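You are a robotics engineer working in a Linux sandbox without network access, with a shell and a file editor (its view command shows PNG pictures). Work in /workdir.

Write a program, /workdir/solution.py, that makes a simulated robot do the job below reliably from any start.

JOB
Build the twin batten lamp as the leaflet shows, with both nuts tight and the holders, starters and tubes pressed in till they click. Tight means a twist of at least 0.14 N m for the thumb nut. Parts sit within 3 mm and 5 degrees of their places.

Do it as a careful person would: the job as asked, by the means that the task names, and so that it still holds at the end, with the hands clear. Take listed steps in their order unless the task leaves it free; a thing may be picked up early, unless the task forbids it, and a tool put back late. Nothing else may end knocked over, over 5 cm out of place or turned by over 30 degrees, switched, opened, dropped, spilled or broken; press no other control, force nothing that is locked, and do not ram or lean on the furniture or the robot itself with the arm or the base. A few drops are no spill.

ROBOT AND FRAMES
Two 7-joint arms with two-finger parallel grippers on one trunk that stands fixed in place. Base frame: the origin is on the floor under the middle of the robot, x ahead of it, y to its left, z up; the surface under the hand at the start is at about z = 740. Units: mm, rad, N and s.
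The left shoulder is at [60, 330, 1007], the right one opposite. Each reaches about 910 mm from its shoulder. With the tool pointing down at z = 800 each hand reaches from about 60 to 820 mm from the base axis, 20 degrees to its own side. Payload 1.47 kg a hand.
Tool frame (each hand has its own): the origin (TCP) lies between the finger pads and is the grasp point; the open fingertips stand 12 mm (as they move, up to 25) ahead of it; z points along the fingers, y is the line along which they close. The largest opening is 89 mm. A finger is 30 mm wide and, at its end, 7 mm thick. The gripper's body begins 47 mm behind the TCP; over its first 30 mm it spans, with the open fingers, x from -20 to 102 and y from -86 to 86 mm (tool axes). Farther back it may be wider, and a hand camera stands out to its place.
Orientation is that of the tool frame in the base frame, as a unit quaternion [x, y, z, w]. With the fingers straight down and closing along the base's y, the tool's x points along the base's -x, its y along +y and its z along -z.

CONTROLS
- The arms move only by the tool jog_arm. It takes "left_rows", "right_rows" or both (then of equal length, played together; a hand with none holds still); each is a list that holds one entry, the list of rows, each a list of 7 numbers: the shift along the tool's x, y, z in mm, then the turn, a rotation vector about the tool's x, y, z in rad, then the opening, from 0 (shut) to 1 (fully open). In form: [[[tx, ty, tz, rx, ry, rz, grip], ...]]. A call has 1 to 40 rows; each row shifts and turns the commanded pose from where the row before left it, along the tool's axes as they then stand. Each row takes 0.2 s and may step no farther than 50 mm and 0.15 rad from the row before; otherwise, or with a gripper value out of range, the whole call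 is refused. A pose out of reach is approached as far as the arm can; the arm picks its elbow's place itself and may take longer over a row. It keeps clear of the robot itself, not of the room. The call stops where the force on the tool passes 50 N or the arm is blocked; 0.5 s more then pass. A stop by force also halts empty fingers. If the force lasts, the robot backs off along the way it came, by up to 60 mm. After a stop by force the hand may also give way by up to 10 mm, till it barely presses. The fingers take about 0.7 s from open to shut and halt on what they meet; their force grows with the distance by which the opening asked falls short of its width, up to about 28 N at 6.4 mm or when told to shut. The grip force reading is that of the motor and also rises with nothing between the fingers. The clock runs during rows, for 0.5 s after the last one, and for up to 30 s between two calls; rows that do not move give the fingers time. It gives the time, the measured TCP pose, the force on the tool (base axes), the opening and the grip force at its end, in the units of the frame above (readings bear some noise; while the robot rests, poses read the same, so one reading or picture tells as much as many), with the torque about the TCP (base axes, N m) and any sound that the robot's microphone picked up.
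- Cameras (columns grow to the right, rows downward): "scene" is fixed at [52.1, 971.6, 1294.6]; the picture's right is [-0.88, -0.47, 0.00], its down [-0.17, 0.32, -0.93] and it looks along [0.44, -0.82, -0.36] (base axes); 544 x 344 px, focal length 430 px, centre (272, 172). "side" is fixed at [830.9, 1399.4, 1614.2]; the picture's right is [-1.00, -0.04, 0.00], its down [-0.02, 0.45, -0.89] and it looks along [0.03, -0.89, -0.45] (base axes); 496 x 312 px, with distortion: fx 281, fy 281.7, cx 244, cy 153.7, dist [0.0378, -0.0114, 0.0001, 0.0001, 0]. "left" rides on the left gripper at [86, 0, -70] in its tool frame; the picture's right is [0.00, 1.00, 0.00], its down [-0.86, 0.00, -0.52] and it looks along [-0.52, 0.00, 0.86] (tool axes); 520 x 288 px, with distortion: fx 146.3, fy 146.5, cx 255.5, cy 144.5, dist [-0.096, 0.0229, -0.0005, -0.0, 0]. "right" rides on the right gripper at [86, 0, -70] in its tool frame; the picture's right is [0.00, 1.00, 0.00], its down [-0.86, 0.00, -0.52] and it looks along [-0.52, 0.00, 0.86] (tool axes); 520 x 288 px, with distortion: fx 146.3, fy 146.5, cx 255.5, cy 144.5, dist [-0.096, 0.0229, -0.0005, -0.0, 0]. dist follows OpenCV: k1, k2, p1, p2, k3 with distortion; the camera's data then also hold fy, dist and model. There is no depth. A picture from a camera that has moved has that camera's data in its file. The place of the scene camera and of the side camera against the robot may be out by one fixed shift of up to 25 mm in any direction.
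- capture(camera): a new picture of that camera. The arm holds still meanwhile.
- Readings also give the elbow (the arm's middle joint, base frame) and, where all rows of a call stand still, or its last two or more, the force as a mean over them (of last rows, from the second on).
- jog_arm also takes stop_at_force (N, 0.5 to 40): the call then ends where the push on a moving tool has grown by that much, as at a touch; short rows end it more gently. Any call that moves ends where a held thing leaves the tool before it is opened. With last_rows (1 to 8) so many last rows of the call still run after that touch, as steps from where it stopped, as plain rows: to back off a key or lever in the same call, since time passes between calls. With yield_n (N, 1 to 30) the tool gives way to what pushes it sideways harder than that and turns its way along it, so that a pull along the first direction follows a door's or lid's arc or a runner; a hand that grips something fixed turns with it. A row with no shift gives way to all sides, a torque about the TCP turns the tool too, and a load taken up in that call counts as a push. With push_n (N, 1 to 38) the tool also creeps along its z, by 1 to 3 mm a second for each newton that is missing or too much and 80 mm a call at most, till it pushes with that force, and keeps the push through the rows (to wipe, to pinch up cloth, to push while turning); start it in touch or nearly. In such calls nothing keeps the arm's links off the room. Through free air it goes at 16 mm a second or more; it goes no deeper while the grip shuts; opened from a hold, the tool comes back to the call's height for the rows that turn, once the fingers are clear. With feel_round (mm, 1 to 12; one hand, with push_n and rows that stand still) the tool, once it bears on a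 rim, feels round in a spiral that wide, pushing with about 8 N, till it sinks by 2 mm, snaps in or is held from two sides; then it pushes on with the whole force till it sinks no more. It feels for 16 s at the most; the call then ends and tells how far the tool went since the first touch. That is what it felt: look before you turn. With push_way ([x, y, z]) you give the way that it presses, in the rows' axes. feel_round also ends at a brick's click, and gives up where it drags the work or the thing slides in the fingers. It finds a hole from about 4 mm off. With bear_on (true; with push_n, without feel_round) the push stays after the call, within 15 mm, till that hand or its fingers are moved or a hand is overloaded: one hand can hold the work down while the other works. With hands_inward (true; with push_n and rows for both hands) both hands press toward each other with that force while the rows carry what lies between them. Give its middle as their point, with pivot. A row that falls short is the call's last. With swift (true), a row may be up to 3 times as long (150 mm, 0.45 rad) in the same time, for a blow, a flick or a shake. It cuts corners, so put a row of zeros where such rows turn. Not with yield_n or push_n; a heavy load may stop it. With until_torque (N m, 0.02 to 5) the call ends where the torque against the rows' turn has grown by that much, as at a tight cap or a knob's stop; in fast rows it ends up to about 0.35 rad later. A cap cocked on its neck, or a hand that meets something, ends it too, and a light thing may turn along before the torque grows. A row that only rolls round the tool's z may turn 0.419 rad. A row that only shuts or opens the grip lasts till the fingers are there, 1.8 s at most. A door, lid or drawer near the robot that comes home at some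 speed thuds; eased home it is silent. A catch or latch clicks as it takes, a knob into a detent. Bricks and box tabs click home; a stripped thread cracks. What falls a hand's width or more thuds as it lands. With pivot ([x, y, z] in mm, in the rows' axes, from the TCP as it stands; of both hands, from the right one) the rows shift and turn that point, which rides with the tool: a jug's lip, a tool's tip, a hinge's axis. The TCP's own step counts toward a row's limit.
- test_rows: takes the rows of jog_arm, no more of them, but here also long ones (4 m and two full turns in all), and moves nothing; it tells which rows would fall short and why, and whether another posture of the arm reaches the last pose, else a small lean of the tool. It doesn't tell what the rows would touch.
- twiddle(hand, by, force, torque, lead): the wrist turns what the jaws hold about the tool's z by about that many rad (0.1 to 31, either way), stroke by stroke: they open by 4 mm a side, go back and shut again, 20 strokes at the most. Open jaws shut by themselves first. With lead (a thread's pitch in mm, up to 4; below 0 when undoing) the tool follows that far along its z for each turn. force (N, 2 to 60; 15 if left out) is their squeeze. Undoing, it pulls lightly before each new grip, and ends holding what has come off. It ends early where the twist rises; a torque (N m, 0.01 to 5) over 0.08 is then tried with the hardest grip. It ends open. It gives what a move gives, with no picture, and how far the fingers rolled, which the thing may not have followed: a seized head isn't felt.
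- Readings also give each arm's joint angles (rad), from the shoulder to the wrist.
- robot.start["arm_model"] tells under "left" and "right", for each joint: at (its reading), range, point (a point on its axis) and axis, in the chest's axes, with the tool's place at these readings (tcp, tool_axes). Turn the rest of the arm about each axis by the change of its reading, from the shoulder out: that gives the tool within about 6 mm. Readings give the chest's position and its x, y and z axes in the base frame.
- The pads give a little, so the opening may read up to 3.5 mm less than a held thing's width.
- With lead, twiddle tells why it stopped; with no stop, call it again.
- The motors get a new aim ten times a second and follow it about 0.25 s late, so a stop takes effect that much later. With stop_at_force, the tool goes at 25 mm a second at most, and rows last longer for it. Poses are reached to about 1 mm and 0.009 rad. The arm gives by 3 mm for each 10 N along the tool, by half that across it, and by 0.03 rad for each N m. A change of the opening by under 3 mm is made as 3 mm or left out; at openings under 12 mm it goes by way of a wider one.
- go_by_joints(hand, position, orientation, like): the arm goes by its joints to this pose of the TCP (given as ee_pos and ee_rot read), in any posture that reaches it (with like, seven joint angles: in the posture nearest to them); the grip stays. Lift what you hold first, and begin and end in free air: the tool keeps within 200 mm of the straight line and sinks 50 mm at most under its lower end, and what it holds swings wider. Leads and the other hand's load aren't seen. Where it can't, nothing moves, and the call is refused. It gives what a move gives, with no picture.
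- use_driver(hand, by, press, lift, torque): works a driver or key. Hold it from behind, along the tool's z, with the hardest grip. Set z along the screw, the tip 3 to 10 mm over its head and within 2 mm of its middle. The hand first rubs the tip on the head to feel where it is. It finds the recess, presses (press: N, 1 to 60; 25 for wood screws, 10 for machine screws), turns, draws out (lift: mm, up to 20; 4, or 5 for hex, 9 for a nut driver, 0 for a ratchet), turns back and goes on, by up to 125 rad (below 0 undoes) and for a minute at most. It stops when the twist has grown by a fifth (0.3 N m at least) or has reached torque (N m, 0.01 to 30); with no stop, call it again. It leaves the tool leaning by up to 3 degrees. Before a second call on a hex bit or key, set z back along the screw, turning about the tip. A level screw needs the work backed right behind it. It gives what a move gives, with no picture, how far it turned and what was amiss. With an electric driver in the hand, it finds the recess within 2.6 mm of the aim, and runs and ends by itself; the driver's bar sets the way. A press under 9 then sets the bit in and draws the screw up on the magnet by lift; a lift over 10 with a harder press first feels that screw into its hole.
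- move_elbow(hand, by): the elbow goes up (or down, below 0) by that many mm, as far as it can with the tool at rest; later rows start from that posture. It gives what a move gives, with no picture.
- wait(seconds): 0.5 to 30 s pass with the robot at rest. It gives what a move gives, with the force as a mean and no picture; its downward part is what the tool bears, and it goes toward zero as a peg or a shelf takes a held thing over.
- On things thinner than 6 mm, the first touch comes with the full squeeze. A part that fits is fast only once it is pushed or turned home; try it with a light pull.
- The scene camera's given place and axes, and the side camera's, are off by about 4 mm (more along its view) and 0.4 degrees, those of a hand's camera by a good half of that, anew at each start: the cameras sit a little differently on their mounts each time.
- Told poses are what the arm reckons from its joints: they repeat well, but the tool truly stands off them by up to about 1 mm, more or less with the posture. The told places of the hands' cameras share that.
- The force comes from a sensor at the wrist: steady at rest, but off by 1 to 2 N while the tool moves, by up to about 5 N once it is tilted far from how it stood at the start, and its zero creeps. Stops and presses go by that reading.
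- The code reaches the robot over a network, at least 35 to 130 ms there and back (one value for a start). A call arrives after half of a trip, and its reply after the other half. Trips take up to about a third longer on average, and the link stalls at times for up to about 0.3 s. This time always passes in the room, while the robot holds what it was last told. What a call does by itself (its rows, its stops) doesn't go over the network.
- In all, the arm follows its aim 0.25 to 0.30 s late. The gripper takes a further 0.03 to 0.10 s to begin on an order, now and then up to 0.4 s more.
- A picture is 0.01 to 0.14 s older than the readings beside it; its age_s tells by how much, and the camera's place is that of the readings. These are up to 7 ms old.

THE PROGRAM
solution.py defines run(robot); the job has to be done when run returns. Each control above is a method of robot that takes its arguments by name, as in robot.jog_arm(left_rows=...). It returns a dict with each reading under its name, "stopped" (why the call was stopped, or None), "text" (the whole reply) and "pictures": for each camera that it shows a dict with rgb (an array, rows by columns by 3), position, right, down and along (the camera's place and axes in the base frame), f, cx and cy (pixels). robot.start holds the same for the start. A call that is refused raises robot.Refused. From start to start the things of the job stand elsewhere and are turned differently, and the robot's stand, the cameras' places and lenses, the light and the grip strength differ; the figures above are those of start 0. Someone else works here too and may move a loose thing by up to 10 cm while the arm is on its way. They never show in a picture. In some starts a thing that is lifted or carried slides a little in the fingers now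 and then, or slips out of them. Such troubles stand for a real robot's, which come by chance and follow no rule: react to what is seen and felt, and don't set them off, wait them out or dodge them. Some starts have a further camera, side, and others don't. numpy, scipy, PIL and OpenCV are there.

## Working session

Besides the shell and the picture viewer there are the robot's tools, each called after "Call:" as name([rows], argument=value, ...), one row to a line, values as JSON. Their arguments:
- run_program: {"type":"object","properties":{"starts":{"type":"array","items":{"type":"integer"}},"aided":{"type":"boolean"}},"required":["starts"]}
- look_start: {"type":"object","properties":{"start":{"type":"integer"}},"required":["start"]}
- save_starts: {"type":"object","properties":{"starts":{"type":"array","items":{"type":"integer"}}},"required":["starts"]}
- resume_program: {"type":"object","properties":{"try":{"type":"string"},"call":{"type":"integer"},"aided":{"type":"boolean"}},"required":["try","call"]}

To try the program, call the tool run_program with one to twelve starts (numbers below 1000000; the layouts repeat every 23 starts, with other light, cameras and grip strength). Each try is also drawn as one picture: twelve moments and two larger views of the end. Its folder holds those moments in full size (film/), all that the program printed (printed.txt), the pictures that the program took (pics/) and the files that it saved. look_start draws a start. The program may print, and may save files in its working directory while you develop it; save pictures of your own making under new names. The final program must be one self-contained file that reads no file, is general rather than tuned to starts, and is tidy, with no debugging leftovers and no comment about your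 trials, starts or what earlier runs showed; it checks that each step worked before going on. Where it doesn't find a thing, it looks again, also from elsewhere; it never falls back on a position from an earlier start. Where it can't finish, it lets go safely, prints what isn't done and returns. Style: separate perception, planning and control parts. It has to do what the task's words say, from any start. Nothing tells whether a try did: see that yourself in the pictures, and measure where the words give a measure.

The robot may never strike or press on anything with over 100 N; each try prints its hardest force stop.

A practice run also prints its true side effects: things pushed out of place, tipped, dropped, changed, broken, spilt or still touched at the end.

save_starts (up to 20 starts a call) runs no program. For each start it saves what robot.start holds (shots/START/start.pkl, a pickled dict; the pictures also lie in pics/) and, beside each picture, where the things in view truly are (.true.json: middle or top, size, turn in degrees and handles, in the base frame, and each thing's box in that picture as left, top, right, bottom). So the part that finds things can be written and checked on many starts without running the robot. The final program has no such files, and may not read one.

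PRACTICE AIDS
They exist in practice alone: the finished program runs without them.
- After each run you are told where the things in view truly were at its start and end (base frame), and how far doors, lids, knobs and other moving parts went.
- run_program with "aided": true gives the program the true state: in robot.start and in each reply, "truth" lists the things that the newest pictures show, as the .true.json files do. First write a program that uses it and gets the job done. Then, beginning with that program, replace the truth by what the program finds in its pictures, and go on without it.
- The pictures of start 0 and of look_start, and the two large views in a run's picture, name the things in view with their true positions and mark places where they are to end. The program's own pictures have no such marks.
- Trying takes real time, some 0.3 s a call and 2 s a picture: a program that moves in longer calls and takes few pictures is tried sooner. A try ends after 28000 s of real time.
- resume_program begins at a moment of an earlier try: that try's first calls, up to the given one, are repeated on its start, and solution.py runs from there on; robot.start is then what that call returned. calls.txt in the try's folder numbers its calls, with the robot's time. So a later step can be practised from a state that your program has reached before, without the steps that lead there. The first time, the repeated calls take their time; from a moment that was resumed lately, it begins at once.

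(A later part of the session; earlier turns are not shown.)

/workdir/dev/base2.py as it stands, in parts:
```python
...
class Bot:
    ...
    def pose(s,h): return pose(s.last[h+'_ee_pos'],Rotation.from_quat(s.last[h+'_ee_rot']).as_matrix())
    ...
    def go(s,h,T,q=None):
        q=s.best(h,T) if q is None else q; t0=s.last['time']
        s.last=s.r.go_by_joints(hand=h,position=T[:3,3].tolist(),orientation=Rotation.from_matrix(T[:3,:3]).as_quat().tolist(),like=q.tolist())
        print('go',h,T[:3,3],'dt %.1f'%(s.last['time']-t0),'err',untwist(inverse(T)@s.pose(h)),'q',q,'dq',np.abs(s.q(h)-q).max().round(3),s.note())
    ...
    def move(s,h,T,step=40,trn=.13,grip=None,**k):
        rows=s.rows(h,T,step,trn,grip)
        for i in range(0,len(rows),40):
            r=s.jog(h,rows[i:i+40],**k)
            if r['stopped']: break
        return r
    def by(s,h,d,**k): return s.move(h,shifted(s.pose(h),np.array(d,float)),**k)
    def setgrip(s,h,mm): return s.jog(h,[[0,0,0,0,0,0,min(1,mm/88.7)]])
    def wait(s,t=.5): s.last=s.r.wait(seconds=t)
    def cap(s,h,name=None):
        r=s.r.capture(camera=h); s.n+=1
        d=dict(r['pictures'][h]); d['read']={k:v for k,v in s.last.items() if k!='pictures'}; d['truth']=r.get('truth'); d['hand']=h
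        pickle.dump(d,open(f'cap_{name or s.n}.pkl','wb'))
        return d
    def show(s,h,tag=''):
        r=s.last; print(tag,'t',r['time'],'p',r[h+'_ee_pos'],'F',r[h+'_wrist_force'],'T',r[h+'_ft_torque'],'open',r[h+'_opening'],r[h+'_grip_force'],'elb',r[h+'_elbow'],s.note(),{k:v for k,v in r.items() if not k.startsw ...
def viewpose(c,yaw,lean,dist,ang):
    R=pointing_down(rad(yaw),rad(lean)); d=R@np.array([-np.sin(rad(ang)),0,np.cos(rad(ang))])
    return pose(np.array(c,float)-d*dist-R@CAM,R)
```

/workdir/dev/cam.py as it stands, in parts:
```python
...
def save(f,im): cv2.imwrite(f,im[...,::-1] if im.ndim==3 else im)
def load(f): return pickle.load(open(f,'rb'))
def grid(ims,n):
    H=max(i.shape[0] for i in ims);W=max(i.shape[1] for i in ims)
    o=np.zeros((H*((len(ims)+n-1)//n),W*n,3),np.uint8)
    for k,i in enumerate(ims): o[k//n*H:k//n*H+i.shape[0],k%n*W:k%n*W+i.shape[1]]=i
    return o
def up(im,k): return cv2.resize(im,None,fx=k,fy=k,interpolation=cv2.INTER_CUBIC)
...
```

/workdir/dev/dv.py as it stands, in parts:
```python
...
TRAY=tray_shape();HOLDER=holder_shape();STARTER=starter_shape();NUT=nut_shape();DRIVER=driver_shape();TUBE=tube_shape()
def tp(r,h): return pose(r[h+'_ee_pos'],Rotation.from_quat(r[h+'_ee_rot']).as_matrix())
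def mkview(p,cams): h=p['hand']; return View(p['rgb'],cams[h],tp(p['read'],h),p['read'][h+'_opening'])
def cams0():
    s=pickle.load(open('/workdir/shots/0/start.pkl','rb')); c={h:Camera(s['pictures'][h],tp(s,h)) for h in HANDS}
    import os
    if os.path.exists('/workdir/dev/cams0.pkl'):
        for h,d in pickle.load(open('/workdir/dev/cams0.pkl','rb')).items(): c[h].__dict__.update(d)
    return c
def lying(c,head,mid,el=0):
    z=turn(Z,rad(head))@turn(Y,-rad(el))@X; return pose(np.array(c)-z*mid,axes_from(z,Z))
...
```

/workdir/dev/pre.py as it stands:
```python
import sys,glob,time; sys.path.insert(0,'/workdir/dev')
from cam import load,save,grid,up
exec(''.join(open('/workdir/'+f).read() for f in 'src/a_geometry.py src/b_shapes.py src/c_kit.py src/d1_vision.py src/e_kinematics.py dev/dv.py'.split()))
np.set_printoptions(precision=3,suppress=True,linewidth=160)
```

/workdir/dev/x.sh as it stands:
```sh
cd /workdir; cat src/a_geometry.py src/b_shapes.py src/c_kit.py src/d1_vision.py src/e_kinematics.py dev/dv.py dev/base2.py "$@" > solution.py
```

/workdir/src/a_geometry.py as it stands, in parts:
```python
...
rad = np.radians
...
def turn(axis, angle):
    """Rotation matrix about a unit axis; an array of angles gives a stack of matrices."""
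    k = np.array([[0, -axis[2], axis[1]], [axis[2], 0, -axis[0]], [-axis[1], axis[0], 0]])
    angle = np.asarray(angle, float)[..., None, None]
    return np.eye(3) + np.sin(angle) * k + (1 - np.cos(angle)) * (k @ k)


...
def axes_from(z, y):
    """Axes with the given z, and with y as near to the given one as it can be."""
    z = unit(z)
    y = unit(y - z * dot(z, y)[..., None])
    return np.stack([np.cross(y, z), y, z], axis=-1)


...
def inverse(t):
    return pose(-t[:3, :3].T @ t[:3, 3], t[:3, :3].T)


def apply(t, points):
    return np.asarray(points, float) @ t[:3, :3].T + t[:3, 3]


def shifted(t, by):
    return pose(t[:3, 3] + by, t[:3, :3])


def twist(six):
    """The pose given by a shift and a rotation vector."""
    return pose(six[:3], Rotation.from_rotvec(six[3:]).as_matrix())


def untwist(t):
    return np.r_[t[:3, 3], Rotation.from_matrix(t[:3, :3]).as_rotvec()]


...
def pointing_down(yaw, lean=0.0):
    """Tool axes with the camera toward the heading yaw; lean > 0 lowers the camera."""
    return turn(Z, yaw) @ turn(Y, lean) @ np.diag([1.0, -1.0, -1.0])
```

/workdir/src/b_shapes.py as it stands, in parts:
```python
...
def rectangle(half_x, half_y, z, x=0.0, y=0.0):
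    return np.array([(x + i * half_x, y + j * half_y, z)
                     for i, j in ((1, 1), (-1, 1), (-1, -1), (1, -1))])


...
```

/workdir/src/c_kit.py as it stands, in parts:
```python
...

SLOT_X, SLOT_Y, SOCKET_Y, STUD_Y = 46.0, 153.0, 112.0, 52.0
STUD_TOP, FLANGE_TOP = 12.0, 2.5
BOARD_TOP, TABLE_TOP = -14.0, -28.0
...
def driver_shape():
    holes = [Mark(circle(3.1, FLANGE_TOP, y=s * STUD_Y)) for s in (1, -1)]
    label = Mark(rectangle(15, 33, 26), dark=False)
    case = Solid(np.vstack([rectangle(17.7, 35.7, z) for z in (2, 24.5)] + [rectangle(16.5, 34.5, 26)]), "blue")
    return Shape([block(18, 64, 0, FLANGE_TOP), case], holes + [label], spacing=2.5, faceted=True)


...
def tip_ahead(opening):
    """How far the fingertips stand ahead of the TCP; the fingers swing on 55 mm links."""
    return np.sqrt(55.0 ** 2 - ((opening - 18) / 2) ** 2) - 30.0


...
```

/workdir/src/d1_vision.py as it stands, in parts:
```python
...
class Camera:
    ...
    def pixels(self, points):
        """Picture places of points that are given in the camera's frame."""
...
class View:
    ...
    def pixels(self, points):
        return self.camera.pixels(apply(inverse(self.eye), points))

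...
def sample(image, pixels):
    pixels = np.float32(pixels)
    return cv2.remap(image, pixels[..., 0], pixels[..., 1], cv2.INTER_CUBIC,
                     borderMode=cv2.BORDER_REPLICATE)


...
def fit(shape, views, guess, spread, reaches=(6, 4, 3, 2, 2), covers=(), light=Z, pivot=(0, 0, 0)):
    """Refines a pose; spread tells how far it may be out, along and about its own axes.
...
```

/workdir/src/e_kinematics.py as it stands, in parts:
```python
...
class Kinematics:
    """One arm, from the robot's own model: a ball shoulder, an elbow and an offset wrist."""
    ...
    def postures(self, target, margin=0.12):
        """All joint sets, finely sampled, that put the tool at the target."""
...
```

View /tmp/a.png

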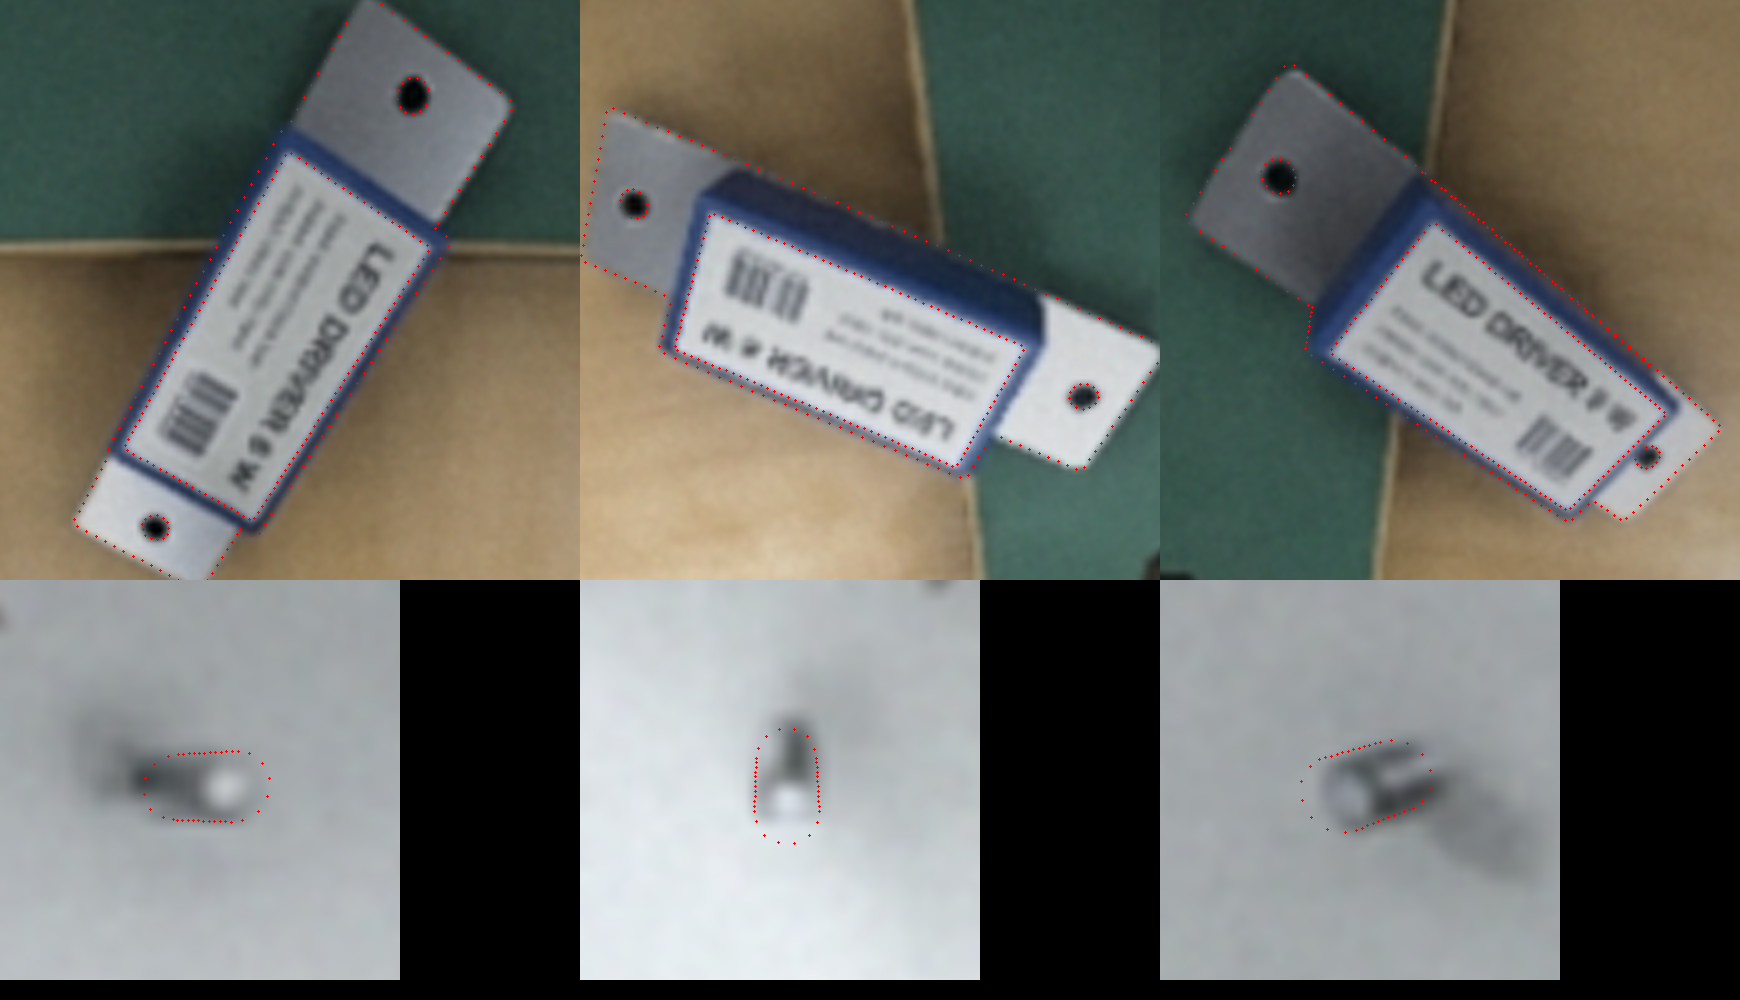

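```bash
cd /workdir; sed -i 's/46.0, 153.0, 112.0, 52.0/46.0, 153.0, 112.0, 54.0/; s/12.0, 2.5$/12.0, 2.0/; s/circle(3.1,/circle(3.2,/; s/rectangle(15, 33, 26)/rectangle(15, 31, 26)/; s/rectangle(17.7, 35.7, z) for z in (2, 24.5)\] + \[rectangle(16.5, 34.5, 26)/rectangle(17.7, 34, z) for z in (1, 25)] + [rectangle(16.7, 33, 26)/' src/c_kit.py
cat > dev/h.py <<'E'
C=cams0()
def look(b,h,name): return mkview(b.cap(h,name),C)
def tipped(tip,R,w): return pose(np.array(tip)-R[:,2]*tip_ahead(w),R)
def down(b,h,d,f=6,step=3,**k):
    b.by(h,[0,0,-d],step=step,stop_at_force=f,**k); b.show(h,'down')
def truth(b,h,name): print([(t['centre'],t['yaw'],t['tilt'],t['foot_top_z']) for t in b.r.capture(camera=h)['truth'] if name in t['name']])
E
cat > dev/e4.py <<'E'
def run(robot):
    b=Bot(robot); h='left'; t0=time.time()
    b.go('right',pose([400,-200,950],pointing_down(rad(0))))
    b.setgrip('right',24)
    for i,(c,yaw) in enumerate((([430,-200,1020],90),([400,-200,980],135))):
        b.go(h,viewpose(c,yaw,-65,190,25)); look(b,h,f'hand{i}')
    b.by(h,[0,150,0]); b.go('right',pose([250,-560,980],pointing_down(-rad(50))))
    tray=pose([545.66,60.94,767.8],turn(Z,-.001))
    b.go(h,viewpose([416,386,775],100,0,150,20)); v=look(b,h,'d0')
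    D,s=fit(DRIVER,[v],twist(np.array([417.9,386.9,750.3,-0.115,-0.169,1.027])),[2,2,1,.02,.02,.02]); print(untwist(D),s)
    G=D@tipped([0,0,6],axes_from(-Z,-X*1.),36)
    if G[1,0]<0: G=G@pose(axes=turn(Z,np.pi))
    b.go(h,G@pose([0,0,-50])); b.setgrip(h,52); b.move(h,G,step=10,stop_at_force=10); b.show(h,'at'); b.setgrip(h,0); b.show(h,'shut')
    H=inverse(b.pose(h))@D
    b.by(h,[0,0,60],step=15); b.show(h,'lift')
    goal=tray if (H[:3,1]@X)>0 else tray@pose(axes=turn(Z,np.pi))
    b.go(h,shifted(goal,[0,0,50])@inverse(H))
    for i,z in enumerate((20,15)):
        b.move(h,shifted(goal,[0,0,z])@inverse(H),step=10); v=look(b,h,f'd{i+1}')
        P,s=fit(DRIVER,[v],v.tool@H,[2,2,1,.03,.03,.03]); print('inhand',untwist(inverse(H)@inverse(v.tool)@P),s); H=inverse(v.tool)@P
        T,s=fit(TRAY,[v],tray,[2,2,1,1e-5,1e-5,.01],covers=[(DRIVER.solids,P)]); print('tray',untwist(T),s); goal=T@inverse(tray)@goal; tray=T
        print('rel',untwist(inverse(goal)@P))
    b.move(h,shifted(goal,[0,0,-3])@inverse(H),step=2,stop_at_force=6); b.show(h,'placed'); print('rel',untwist(inverse(goal)@b.pose(h)@H)); look(b,h,'d3')
    b.setgrip(h,55); b.show(h); b.by(h,[0,0,70]); look(b,h,'d4')
    # nut
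    b.setgrip(h,60); b.go(h,viewpose([617,371,763],180,0,140,15)); v=look(b,h,'n0')
    N,s=fit(NUT,[v],lying([617,372,763],238,19,10),[5,.5,5,.01,.2,1e-5],pivot=(0,0,19)); print(N,s)
    a=rad(35); G=N@tipped([0,-8,31],axes_from([0,-np.cos(a),-np.sin(a)],X),22)
    if G[2,0]>0: G=G@pose(axes=turn(Z,np.pi))
    low=apply(G,rectangle(16,20,25))[:,2].min(); G=G@pose([0,0,(755.5-low)/G[2,2]]); print('G',low,inverse(N)@G@pose([0,0,25]))
    b.go(h,G@pose([0,0,-50])); b.setgrip(h,38); b.move(h,G,step=10,stop_at_force=10); b.show(h,'at'); b.setgrip(h,0); b.show(h,'shut')
    H=inverse(b.pose(h))@N
    b.by(h,[0,0,90],step=15); b.show(h,'lift'); look(b,h,'n1')
    goal=tray@pose([0,54,0]); z=(goal@inverse(H))[:3,2]; goal=goal@pose(axes=turn(Z,rad(-45)-np.arctan2(z[1],z[0])))
    b.go(h,shifted(goal,[0,0,70])@inverse(H))
    for i,z in enumerate((22,16)):
        b.move(h,shifted(goal,[0,0,z])@inverse(H),step=10); v=look(b,h,f'n{i+2}')
        P,s=fit(NUT,[v],v.tool@H,[1,1,1,.03,.03,1e-5],pivot=(0,0,30)); print('inhand',untwist(inverse(H)@inverse(v.tool)@P),s); H=inverse(v.tool)@P
        T,s=fit(TRAY,[v],tray,[2,2,1,1e-5,1e-5,.01],covers=[(NUT.solids,P),(DRIVER.solids,tray)]); print('tray',untwist(T),s); goal=T@inverse(tray)@goal; tray=T
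        print('rel',untwist(inverse(goal)@P))
    b.move(h,shifted(goal,[0,0,0])@inverse(H),step=1,stop_at_force=4); b.show(h,'placed'); print('rel',untwist(inverse(goal)@b.pose(h)@H)); look(b,h,'n4'); truth(b,h,'nut')
    b.setgrip(h,40); b.show(h); b.wait(2); truth(b,h,'nut'); b.by(h,[0,0,70]); look(b,h,'n5')
    b.go(h,tipped(apply(tray,[0,54,70]),pointing_down(rad(30)),22)); look(b,h,'n6'); b.by(h,[0,0,-33],step=5,stop_at_force=5); b.show(h)
    for i in range(4):
        b.last=robot.twiddle(hand=h,by=31,force=15,torque=0.2,lead=0.8); b.show(h,'tw'); truth(b,h,'nut')
    print('real',time.time()-t0)
E
sh dev/x.sh dev/h.py dev/e4.py
```

```text
(no output)
```

Call:
run_program(starts=[0], aided=true)

```text
start 0: the program crashed; ended at 6 s after 2 calls; force stops 0; side effects: none; picture: runs/006_start0/film.png
truly, at the start (base frame, mm): lamp driver middle [416.0, 386.0, 764.0], turned 149.0 degrees; thumb nut middle [584.0, 476.0, 764.0], turned 110.0 degrees; thumb nut middle [620.0, 369.0, 764.0], turned 58.0 degrees; tube holder middle [404.0, -128.0, 747.0], turned 40.0 degrees; tube holder middle [441.0, -359.0, 761.0], turned 124.0 degrees; tube holder middle [461.0, -311.0, 761.0], turned 52.0 degrees; tube holder middle [421.0, -169.0, 747.0], turned -89.0 degrees; starter middle [648.0, -281.0, 765.0], turned -117.0 degrees; starter middle [686.0, -190.0, 765.0], turned -141.0 degrees; light tube middle [668.0, 60.0, 770.0], turned -90.0 degrees; light tube middle [720.0, 60.0, 770.0], turned -90.0 degrees; batten tray middle [545.0, 60.0, 767.0], turned -90.0 degrees; batten kit board middle [600.0, 60.0, 755.0], turned -90.0 degrees
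truly, at the end (base frame, mm): lamp driver middle [416.0, 386.0, 764.0], turned 149.0 degrees; thumb nut middle [584.0, 476.0, 764.0], turned 110.0 degrees; thumb nut middle [620.0, 369.0, 764.0], turned 58.0 degrees; tube holder middle [404.0, -128.0, 747.0], turned 40.0 degrees; tube holder middle [441.0, -359.0, 761.0], turned 124.0 degrees; tube holder middle [461.0, -311.0, 761.0], turned 52.0 degrees; tube holder middle [421.0, -169.0, 747.0], turned -89.0 degrees; starter middle [648.0, -281.0, 765.0], turned -117.0 degrees; starter middle [686.0, -190.0, 765.0], turned -141.0 degrees; light tube middle [668.0, 60.0, 770.0], turned -90.0 degrees; light tube middle [720.0, 60.0, 770.0], turned -90.0 degrees; batten tray middle [545.0, 60.0, 767.0], turned -90.0 degrees; batten kit board middle [600.0, 60.0, 755.0], turned -90.0 degrees
go right [ 400. -200.  950.] dt 4.1 err [ 0.2    0.1   -0.1    0.    -0.004 -0.002] q [ 0.907 -0.385 -0.499  2.426 -0.207  1.067  0.541] dq 0.047 (None, [])
Traceback (most recent call last):
  File "solution.py", line 564, in run
    b.go(h,viewpose(c,yaw,-65,190,25)); look(b,h,f'hand{i}')
    ~~~~^^^^^^^^^^^^^^^^^^^^^^^^^^^^^^
  File "solution.py", line 524, in go
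    q=s.best(h,T) if q is None else q; t0=s.last['time']
      ~~~~~~^^^^^
  File "solution.py", line 522, in best
    return Q[np.argmin(cost)]
             ~~~~~~~~~^^^^^^
ValueError: attempt to get argmin of an empty sequence
```

```bash
cd /workdir; grep -v '^go' runs/006_start0/printed.txt | cut -c1-330
```

```text
Traceback (most recent call last):
  File "solution.py", line 564, in run
    b.go(h,viewpose(c,yaw,-65,190,25)); look(b,h,f'hand{i}')
    ~~~~^^^^^^^^^^^^^^^^^^^^^^^^^^^^^^
  File "solution.py", line 524, in go
    q=s.best(h,T) if q is None else q; t0=s.last['time']
      ~~~~~~^^^^^
  File "solution.py", line 522, in best
    return Q[np.argmin(cost)]
             ~~~~~~~~~^^^^^^
ValueError: attempt to get argmin of an empty sequence
```

```bash
cd /workdir; python3 - <<'E'
exec(open('/workdir/dev/pre.py').read()+open('dev/base2.py').read())
s=load('shots/0/start.pkl');k=Kinematics(s['arm_model']['left'],pose([0,0,1007]))
for c,yaw in (([430,-200,1020],90),([400,-200,980],135)):
  T=viewpose(c,yaw,-65,190,25);print(T[:3])
  for m in(.12,-.08):
    Q=k.postures(T,m);print(len(Q));print(Q[::8])
E
```

```text
[[   0.       1.       0.     430.   ]
 [   0.423   -0.       0.906 -295.033]
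 [   0.906    0.      -0.423 1058.023]]
0
[]
0
[]
[[  -0.299    0.707   -0.641  467.199]
 [   0.299    0.707    0.641 -267.199]
 [   0.906    0.      -0.423 1018.023]]
0
[]
0
[]
```

```bash
cd /workdir; sed -i 's/1020\],90),(\[400,-200,980\],135)/1020],-90),([400,-200,980],-135)/' dev/e4.py; sh dev/x.sh dev/h.py dev/e4.py; cat > dev/p.sh <<'E'
cd /workdir; d=$(ls -d runs/* | tail -1); echo $d; grep -v '^go' $d/printed.txt | sed 's/(None, \[\]) {}//; s/elb \[[^]]*\]//' | cut -c1-${1:-330}
E
```

```text
(no output)
```

Call:
run_program(starts=[0], aided=true)

```text
start 0: the program ran to its end; ended at 246 s after 58 calls; force stops 0; side effects: none; picture: runs/007_start0/film.png
truly, at the start (base frame, mm): lamp driver middle [416.0, 386.0, 764.0], turned 149.0 degrees; thumb nut middle [584.0, 476.0, 764.0], turned 110.0 degrees; thumb nut middle [620.0, 369.0, 764.0], turned 58.0 degrees; tube holder middle [404.0, -128.0, 747.0], turned 40.0 degrees; tube holder middle [441.0, -359.0, 761.0], turned 124.0 degrees; tube holder middle [461.0, -311.0, 761.0], turned 52.0 degrees; tube holder middle [421.0, -169.0, 747.0], turned -89.0 degrees; starter middle [648.0, -281.0, 765.0], turned -117.0 degrees; starter middle [686.0, -190.0, 765.0], turned -141.0 degrees; light tube middle [668.0, 60.0, 770.0], turned -90.0 degrees; light tube middle [720.0, 60.0, 770.0], turned -90.0 degrees; batten tray middle [545.0, 60.0, 767.0], turned -90.0 degrees; batten kit board middle [600.0, 60.0, 755.0], turned -90.0 degrees
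truly, at the end (base frame, mm): lamp driver middle [544.0, 60.0, 781.0], turned 90.0 degrees; thumb nut middle [581.0, 475.0, 763.0], turned 173.0 degrees; thumb nut middle [544.0, 115.0, 790.0], turned 133.0 degrees; tube holder middle [404.0, -128.0, 747.0], turned 40.0 degrees; tube holder middle [441.0, -359.0, 761.0], turned 124.0 degrees; tube holder middle [461.0, -311.0, 761.0], turned 52.0 degrees; tube holder middle [421.0, -169.0, 747.0], turned -89.0 degrees; starter middle [647.0, -282.0, 764.0], turned -124.0 degrees; starter middle [684.0, -191.0, 764.0], turned -137.0 degrees; light tube middle [668.0, 60.0, 770.0], turned -90.0 degrees; light tube middle [720.0, 60.0, 770.0], turned -90.0 degrees; batten tray middle [544.0, 61.0, 767.0], turned -90.0 degrees; batten kit board middle [600.0, 60.0, 755.0], turned -90.0 degrees; batten leaflet middle [870.0, 60.0, 873.0], turned -90.0 degrees
n the row's line, as far along as the tool got"]) {'stopped in row 11 (left hand)': "the force on the tool changed by as much as was asked; the commanded pose now lies on the row's line, as far along as the tool got"}
rel [-0.28   0.091  8.251 -0.005 -0.002 -0.001]
[([581.0, 474.0, 763.0], 173.0, 80, [746.0, 780.0]), ([545.0, 114.0, 795.0], 157.0, 0, [776.0, 814.0])]
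 t 72.8 p [533.1, 127.6, 824.2] F [-0.9, -0.5, 0.1] T [0.04, -0.06, 0.12] open 40.3 0.0 elb [252.9, 488.0, 1169.0] (None, []) {}
[([581.0, 474.0, 763.0], 173.0, 80, [746.0, 780.0]), ([545.0, 114.0, 795.0], 157.0, 0, [776.0, 814.0])]
go left [545.627 115.07  862.428] dt 3.6 err [ 0.238  0.334 -0.472 -0.001  0.002  0.002] q [ 2.541 -0.708 -1.934  1.896 -0.755  1.091  1.441] dq 0.006 (None, [])
 t 82.4 p [545.5, 114.8, 829.5] F [-0.3, 0.2, 0.1] T [-0.02, -0.04, -0.01] open 40.3 0.1 elb [268.0, 404.9, 1206.0] (None, []) {}
tw t 145.1 p [544.8, 115.2, 825.8] F [-0.4, 0.0, 0.2] T [-0.01, -0.06, 0.0] open 33.6 0.0 elb [302.9, 458.9, 1120.8] (None, ['fingers rolled: 20.071', 'strokes: 7']) {'fingers rolled': 20.071, 'strokes': 7}
[([581.0, 475.0, 763.0], 173.0, 80, [746.0, 780.0]), ([544.0, 114.0, 792.0], 83.0, 0, [773.0, 811.0])]
tw t 223.1 p [544.8, 115.3, 824.1] F [-0.3, -0.5, 0.1] T [0.08, -0.05, -0.01] open 32.8 0.0 elb [287.9, 438.1, 1165.0] ('the twist at the wrist rose to the torque asked for', ['fingers rolled: 17.733', 'strokes: 8', 'stopped: the twist at the wrist rose to the torque asked for']) {'fingers rolled': 17.733, 'strokes': 8}
[([581.0, 475.0, 763.0], 173.0, 80, [746.0, 780.0]), ([544.0, 115.0, 790.0], 138.0, 0, [771.0, 809.0])]
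tw t 234.5 p [544.7, 115.2, 824.1] F [-0.3, -0.4, 0.1] T [0.06, -0.04, 0.0] open 31.6 0.2 elb [289.1, 438.9, 1162.9] ('the twist at the wrist rose to the torque asked for', ['fingers rolled: 0.017', 'strokes: 2', 'stopped: the twist at the wrist rose to the torque asked for']) {'fingers rolled': 0.017, 'strokes': 2}
[([581.0, 475.0, 763.0], 173.0, 80, [746.0, 780.0]), ([544.0, 115.0, 790.0], 136.0, 0, [771.0, 809.0])]
tw t 245.5 p [544.6, 115.0, 824.2] F [-0.3, -0.4, 0.0] T [0.07, -0.05, -0.01] open 31.6 0.1 elb [289.0, 439.1, 1162.0] ('the twist at the wrist rose to the torque asked for', ['fingers rolled: 0.017', 'strokes: 2', 'stopped: the twist at the wrist rose to the torque asked for']) {'fingers rolled': 0.017, 'strokes': 2}
[([581.0, 475.0, 763.0], 173.0, 80, [746.0, 780.0]), ([544.0, 115.0, 790.0], 133.0, 0, [771.0, 809.0])]
real 272.0480418205261
```

```bash
sh /workdir/dev/p.sh
```

```text
runs/007_start0
[417.774 386.674 750.83   -0.097  -0.151   1.026] 0.834445417055133
at t 28.9 p [412.8, 386.9, 781.2] F [-0.1, -0.2, 0.1] T [0.03, -0.01, 0.0] open 51.9 0.1  
shut t 30.6 p [412.6, 386.8, 781.1] F [-0.2, 0.1, 0.2] T [0.01, -0.06, 0.01] open 36.0 28.2  
lift t 32.0 p [412.1, 386.9, 841.9] F [-0.6, -0.2, -1.0] T [0.03, -0.06, 0.0] open 36.0 28.1  
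inhand [ 0.004  0.108  0.283  0.006 -0.013 -0.001] 0.6498665966888761
tray [545.913  60.952 767.824   0.     -0.     -0.001] 0.9753209301818314
rel [ 0.588  0.193 19.95   0.003 -0.013  0.   ]
inhand [-0.048  0.323  0.048  0.006  0.002  0.001] 0.6847082025261283
tray [545.866  60.888 767.999   0.     -0.     -0.002] 0.9712400724327985
rel [-0.601  0.108 15.627  0.013  0.002  0.002]
placed t 42.6 p [545.6, 60.1, 798.6] F [-0.6, 0.6, 0.1] T [0.03, -0.03, -0.02] open 36.0 27.6  ("stopped in row 10 (left hand): the force on the tool changed by as much as was asked; the commanded pose now lies on the row's line, as far along as the tool got", ["stopped in row 10 (left hand): the force on the tool changed by as 
rel [-0.6   -0.364  0.224  0.007  0.002  0.002]
 t 43.8 p [545.6, 60.2, 798.5] F [0.0, 0.0, -0.2] T [-0.01, 0.0, -0.01] open 55.1 0.1  
[[  0.817   0.092  -0.569 627.993]
 [ -0.576   0.147  -0.804 387.295]
 [  0.01    0.985   0.173 759.731]
 [  0.      0.      0.      1.   ]] 0.8315110695201132
G 750.2280713838682 [[ 0.    -1.    -0.     0.   ]
 [-0.574 -0.    -0.819 -3.264]
 [ 0.819  0.    -0.574 34.316]
 [ 0.     0.     0.     1.   ]]
at t 59.5 p [602.0, 350.0, 785.0] F [-0.4, 0.1, 0.1] T [-0.01, -0.04, -0.04] open 38.3 0.0  
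shut t 60.8 p [601.8, 350.1, 784.8] F [-0.5, 0.1, 0.1] T [-0.02, -0.06, -0.04] open 20.3 27.6  
lift t 62.7 p [602.1, 349.8, 876.2] F [-0.4, 0.1, -0.2] T [-0.01, -0.04, -0.04] open 20.3 27.8  
inhand [ 0.095 -0.018  0.288  0.008  0.    -0.   ] 0.8232388256827884
tray [545.622  61.392 767.283   0.     -0.     -0.   ] 0.978361767580055
rel [-0.641  0.03  22.489  0.012  0.004 -0.002]
inhand [-0.007 -0.029  0.102  0.003 -0.001 -0.   ] 0.8886142820752772
tray [545.594  61.07  767.464   0.     -0.     -0.001] 0.9797056736005288
rel [ 0.265 -0.527 16.618  0.002 -0.002 -0.002]
placed t 71.5 p [533.0, 127.5, 824.2] F [-1.1, -0.7, 0.1] T [0.11, -0.08, 0.11] open 20.3 27.5  ("stopped in row 11 (left hand): the force on the tool changed by as much as was asked; the commanded pose now lies on the row's line, as far along as the tool got", ["stopped in row 11 (left hand): the force on the tool changed by as
rel [-0.28   0.091  8.251 -0.005 -0.002 -0.001]
[([581.0, 474.0, 763.0], 173.0, 80, [746.0, 780.0]), ([545.0, 114.0, 795.0], 157.0, 0, [776.0, 814.0])]
 t 72.8 p [533.1, 127.6, 824.2] F [-0.9, -0.5, 0.1] T [0.04, -0.06, 0.12] open 40.3 0.0  
[([581.0, 474.0, 763.0], 173.0, 80, [746.0, 780.0]), ([545.0, 114.0, 795.0], 157.0, 0, [776.0, 814.0])]
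 t 82.4 p [545.5, 114.8, 829.5] F [-0.3, 0.2, 0.1] T [-0.02, -0.04, -0.01] open 40.3 0.1  
tw t 145.1 p [544.8, 115.2, 825.8] F [-0.4, 0.0, 0.2] T [-0.01, -0.06, 0.0] open 33.6 0.0  (None, ['fingers rolled: 20.071', 'strokes: 7']) {'fingers rolled': 20.071, 'strokes': 7}
[([581.0, 475.0, 763.0], 173.0, 80, [746.0, 780.0]), ([544.0, 114.0, 792.0], 83.0, 0, [773.0, 811.0])]
tw t 223.1 p [544.8, 115.3, 824.1] F [-0.3, -0.5, 0.1] T [0.08, -0.05, -0.01] open 32.8 0.0  ('the twist at the wrist rose to the torque asked for', ['fingers rolled: 17.733', 'strokes: 8', 'stopped: the twist at the wrist rose to the torque asked for']) {'fingers rolled': 17.733, 'strokes': 8}
[([581.0, 475.0, 763.0], 173.0, 80, [746.0, 780.0]), ([544.0, 115.0, 790.0], 138.0, 0, [771.0, 809.0])]
tw t 234.5 p [544.7, 115.2, 824.1] F [-0.3, -0.4, 0.1] T [0.06, -0.04, 0.0] open 31.6 0.2  ('the twist at the wrist rose to the torque asked for', ['fingers rolled: 0.017', 'strokes: 2', 'stopped: the twist at the wrist rose to the torque asked for']) {'fingers rolled': 0.017, 'strokes': 2}
[([581.0, 475.0, 763.0], 173.0, 80, [746.0, 780.0]), ([544.0, 115.0, 790.0], 136.0, 0, [771.0, 809.0])]
tw t 245.5 p [544.6, 115.0, 824.2] F [-0.3, -0.4, 0.0] T [0.07, -0.05, -0.01] open 31.6 0.1  ('the twist at the wrist rose to the torque asked for', ['fingers rolled: 0.017', 'strokes: 2', 'stopped: the twist at the wrist rose to the torque asked for']) {'fingers rolled': 0.017, 'strokes': 2}
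[([581.0, 475.0, 763.0], 173.0, 80, [746.0, 780.0]), ([544.0, 115.0, 790.0], 133.0, 0, [771.0, 809.0])]
real 272.0480418205261
```

```bash
cd /workdir; python3 - <<'E'
exec(open('/workdir/dev/pre.py').read())
C=cams0(); P=lambda n:load(f'runs/007_start0/cap_{n}.pkl'); L=lambda n:mkview(P(n),C)
ims=[up(P(n)['rgb'][60:250,160:350],3) for n in 'd2 n3 n6'.split()]
v=L('hand0'); T=tp(P('hand0')['read'],'right')
u,w=np.meshgrid(np.arange(-70,140,.37),np.arange(-175,35,.37)); pts=np.stack([u,0*u-15,w],-1)
im=np.clip(sample(v.rgb,v.pixels(apply(T,pts.reshape(-1,3))).reshape(*u.shape,2)),0,255); im=(255*(im/255)**.6).astype(np.uint8)
for t in range(-60,140,20): cv2.line(im,(int((t+70)/.37),0),(int((t+70)/.37),999),(200,0,0)); cv2.putText(im,str(t),(int((t+70)/.37),10),0,.4,(255,255,0))
for t in range(-160,40,20): cv2.line(im,(0,int((t+175)/.37)),(999,int((t+175)/.37)),(200,0,0)); cv2.putText(im,str(t),(0,int((t+175)/.37)),0,.4,(255,255,0))
ims+=[im]+[(255*(up(P(n)['rgb'][:285,110:395],2)/255)**.6).astype(np.uint8) for n in ('hand0','hand1')]
save('/tmp/a.png',grid(ims,3))
E
```

```text
(no output)
```

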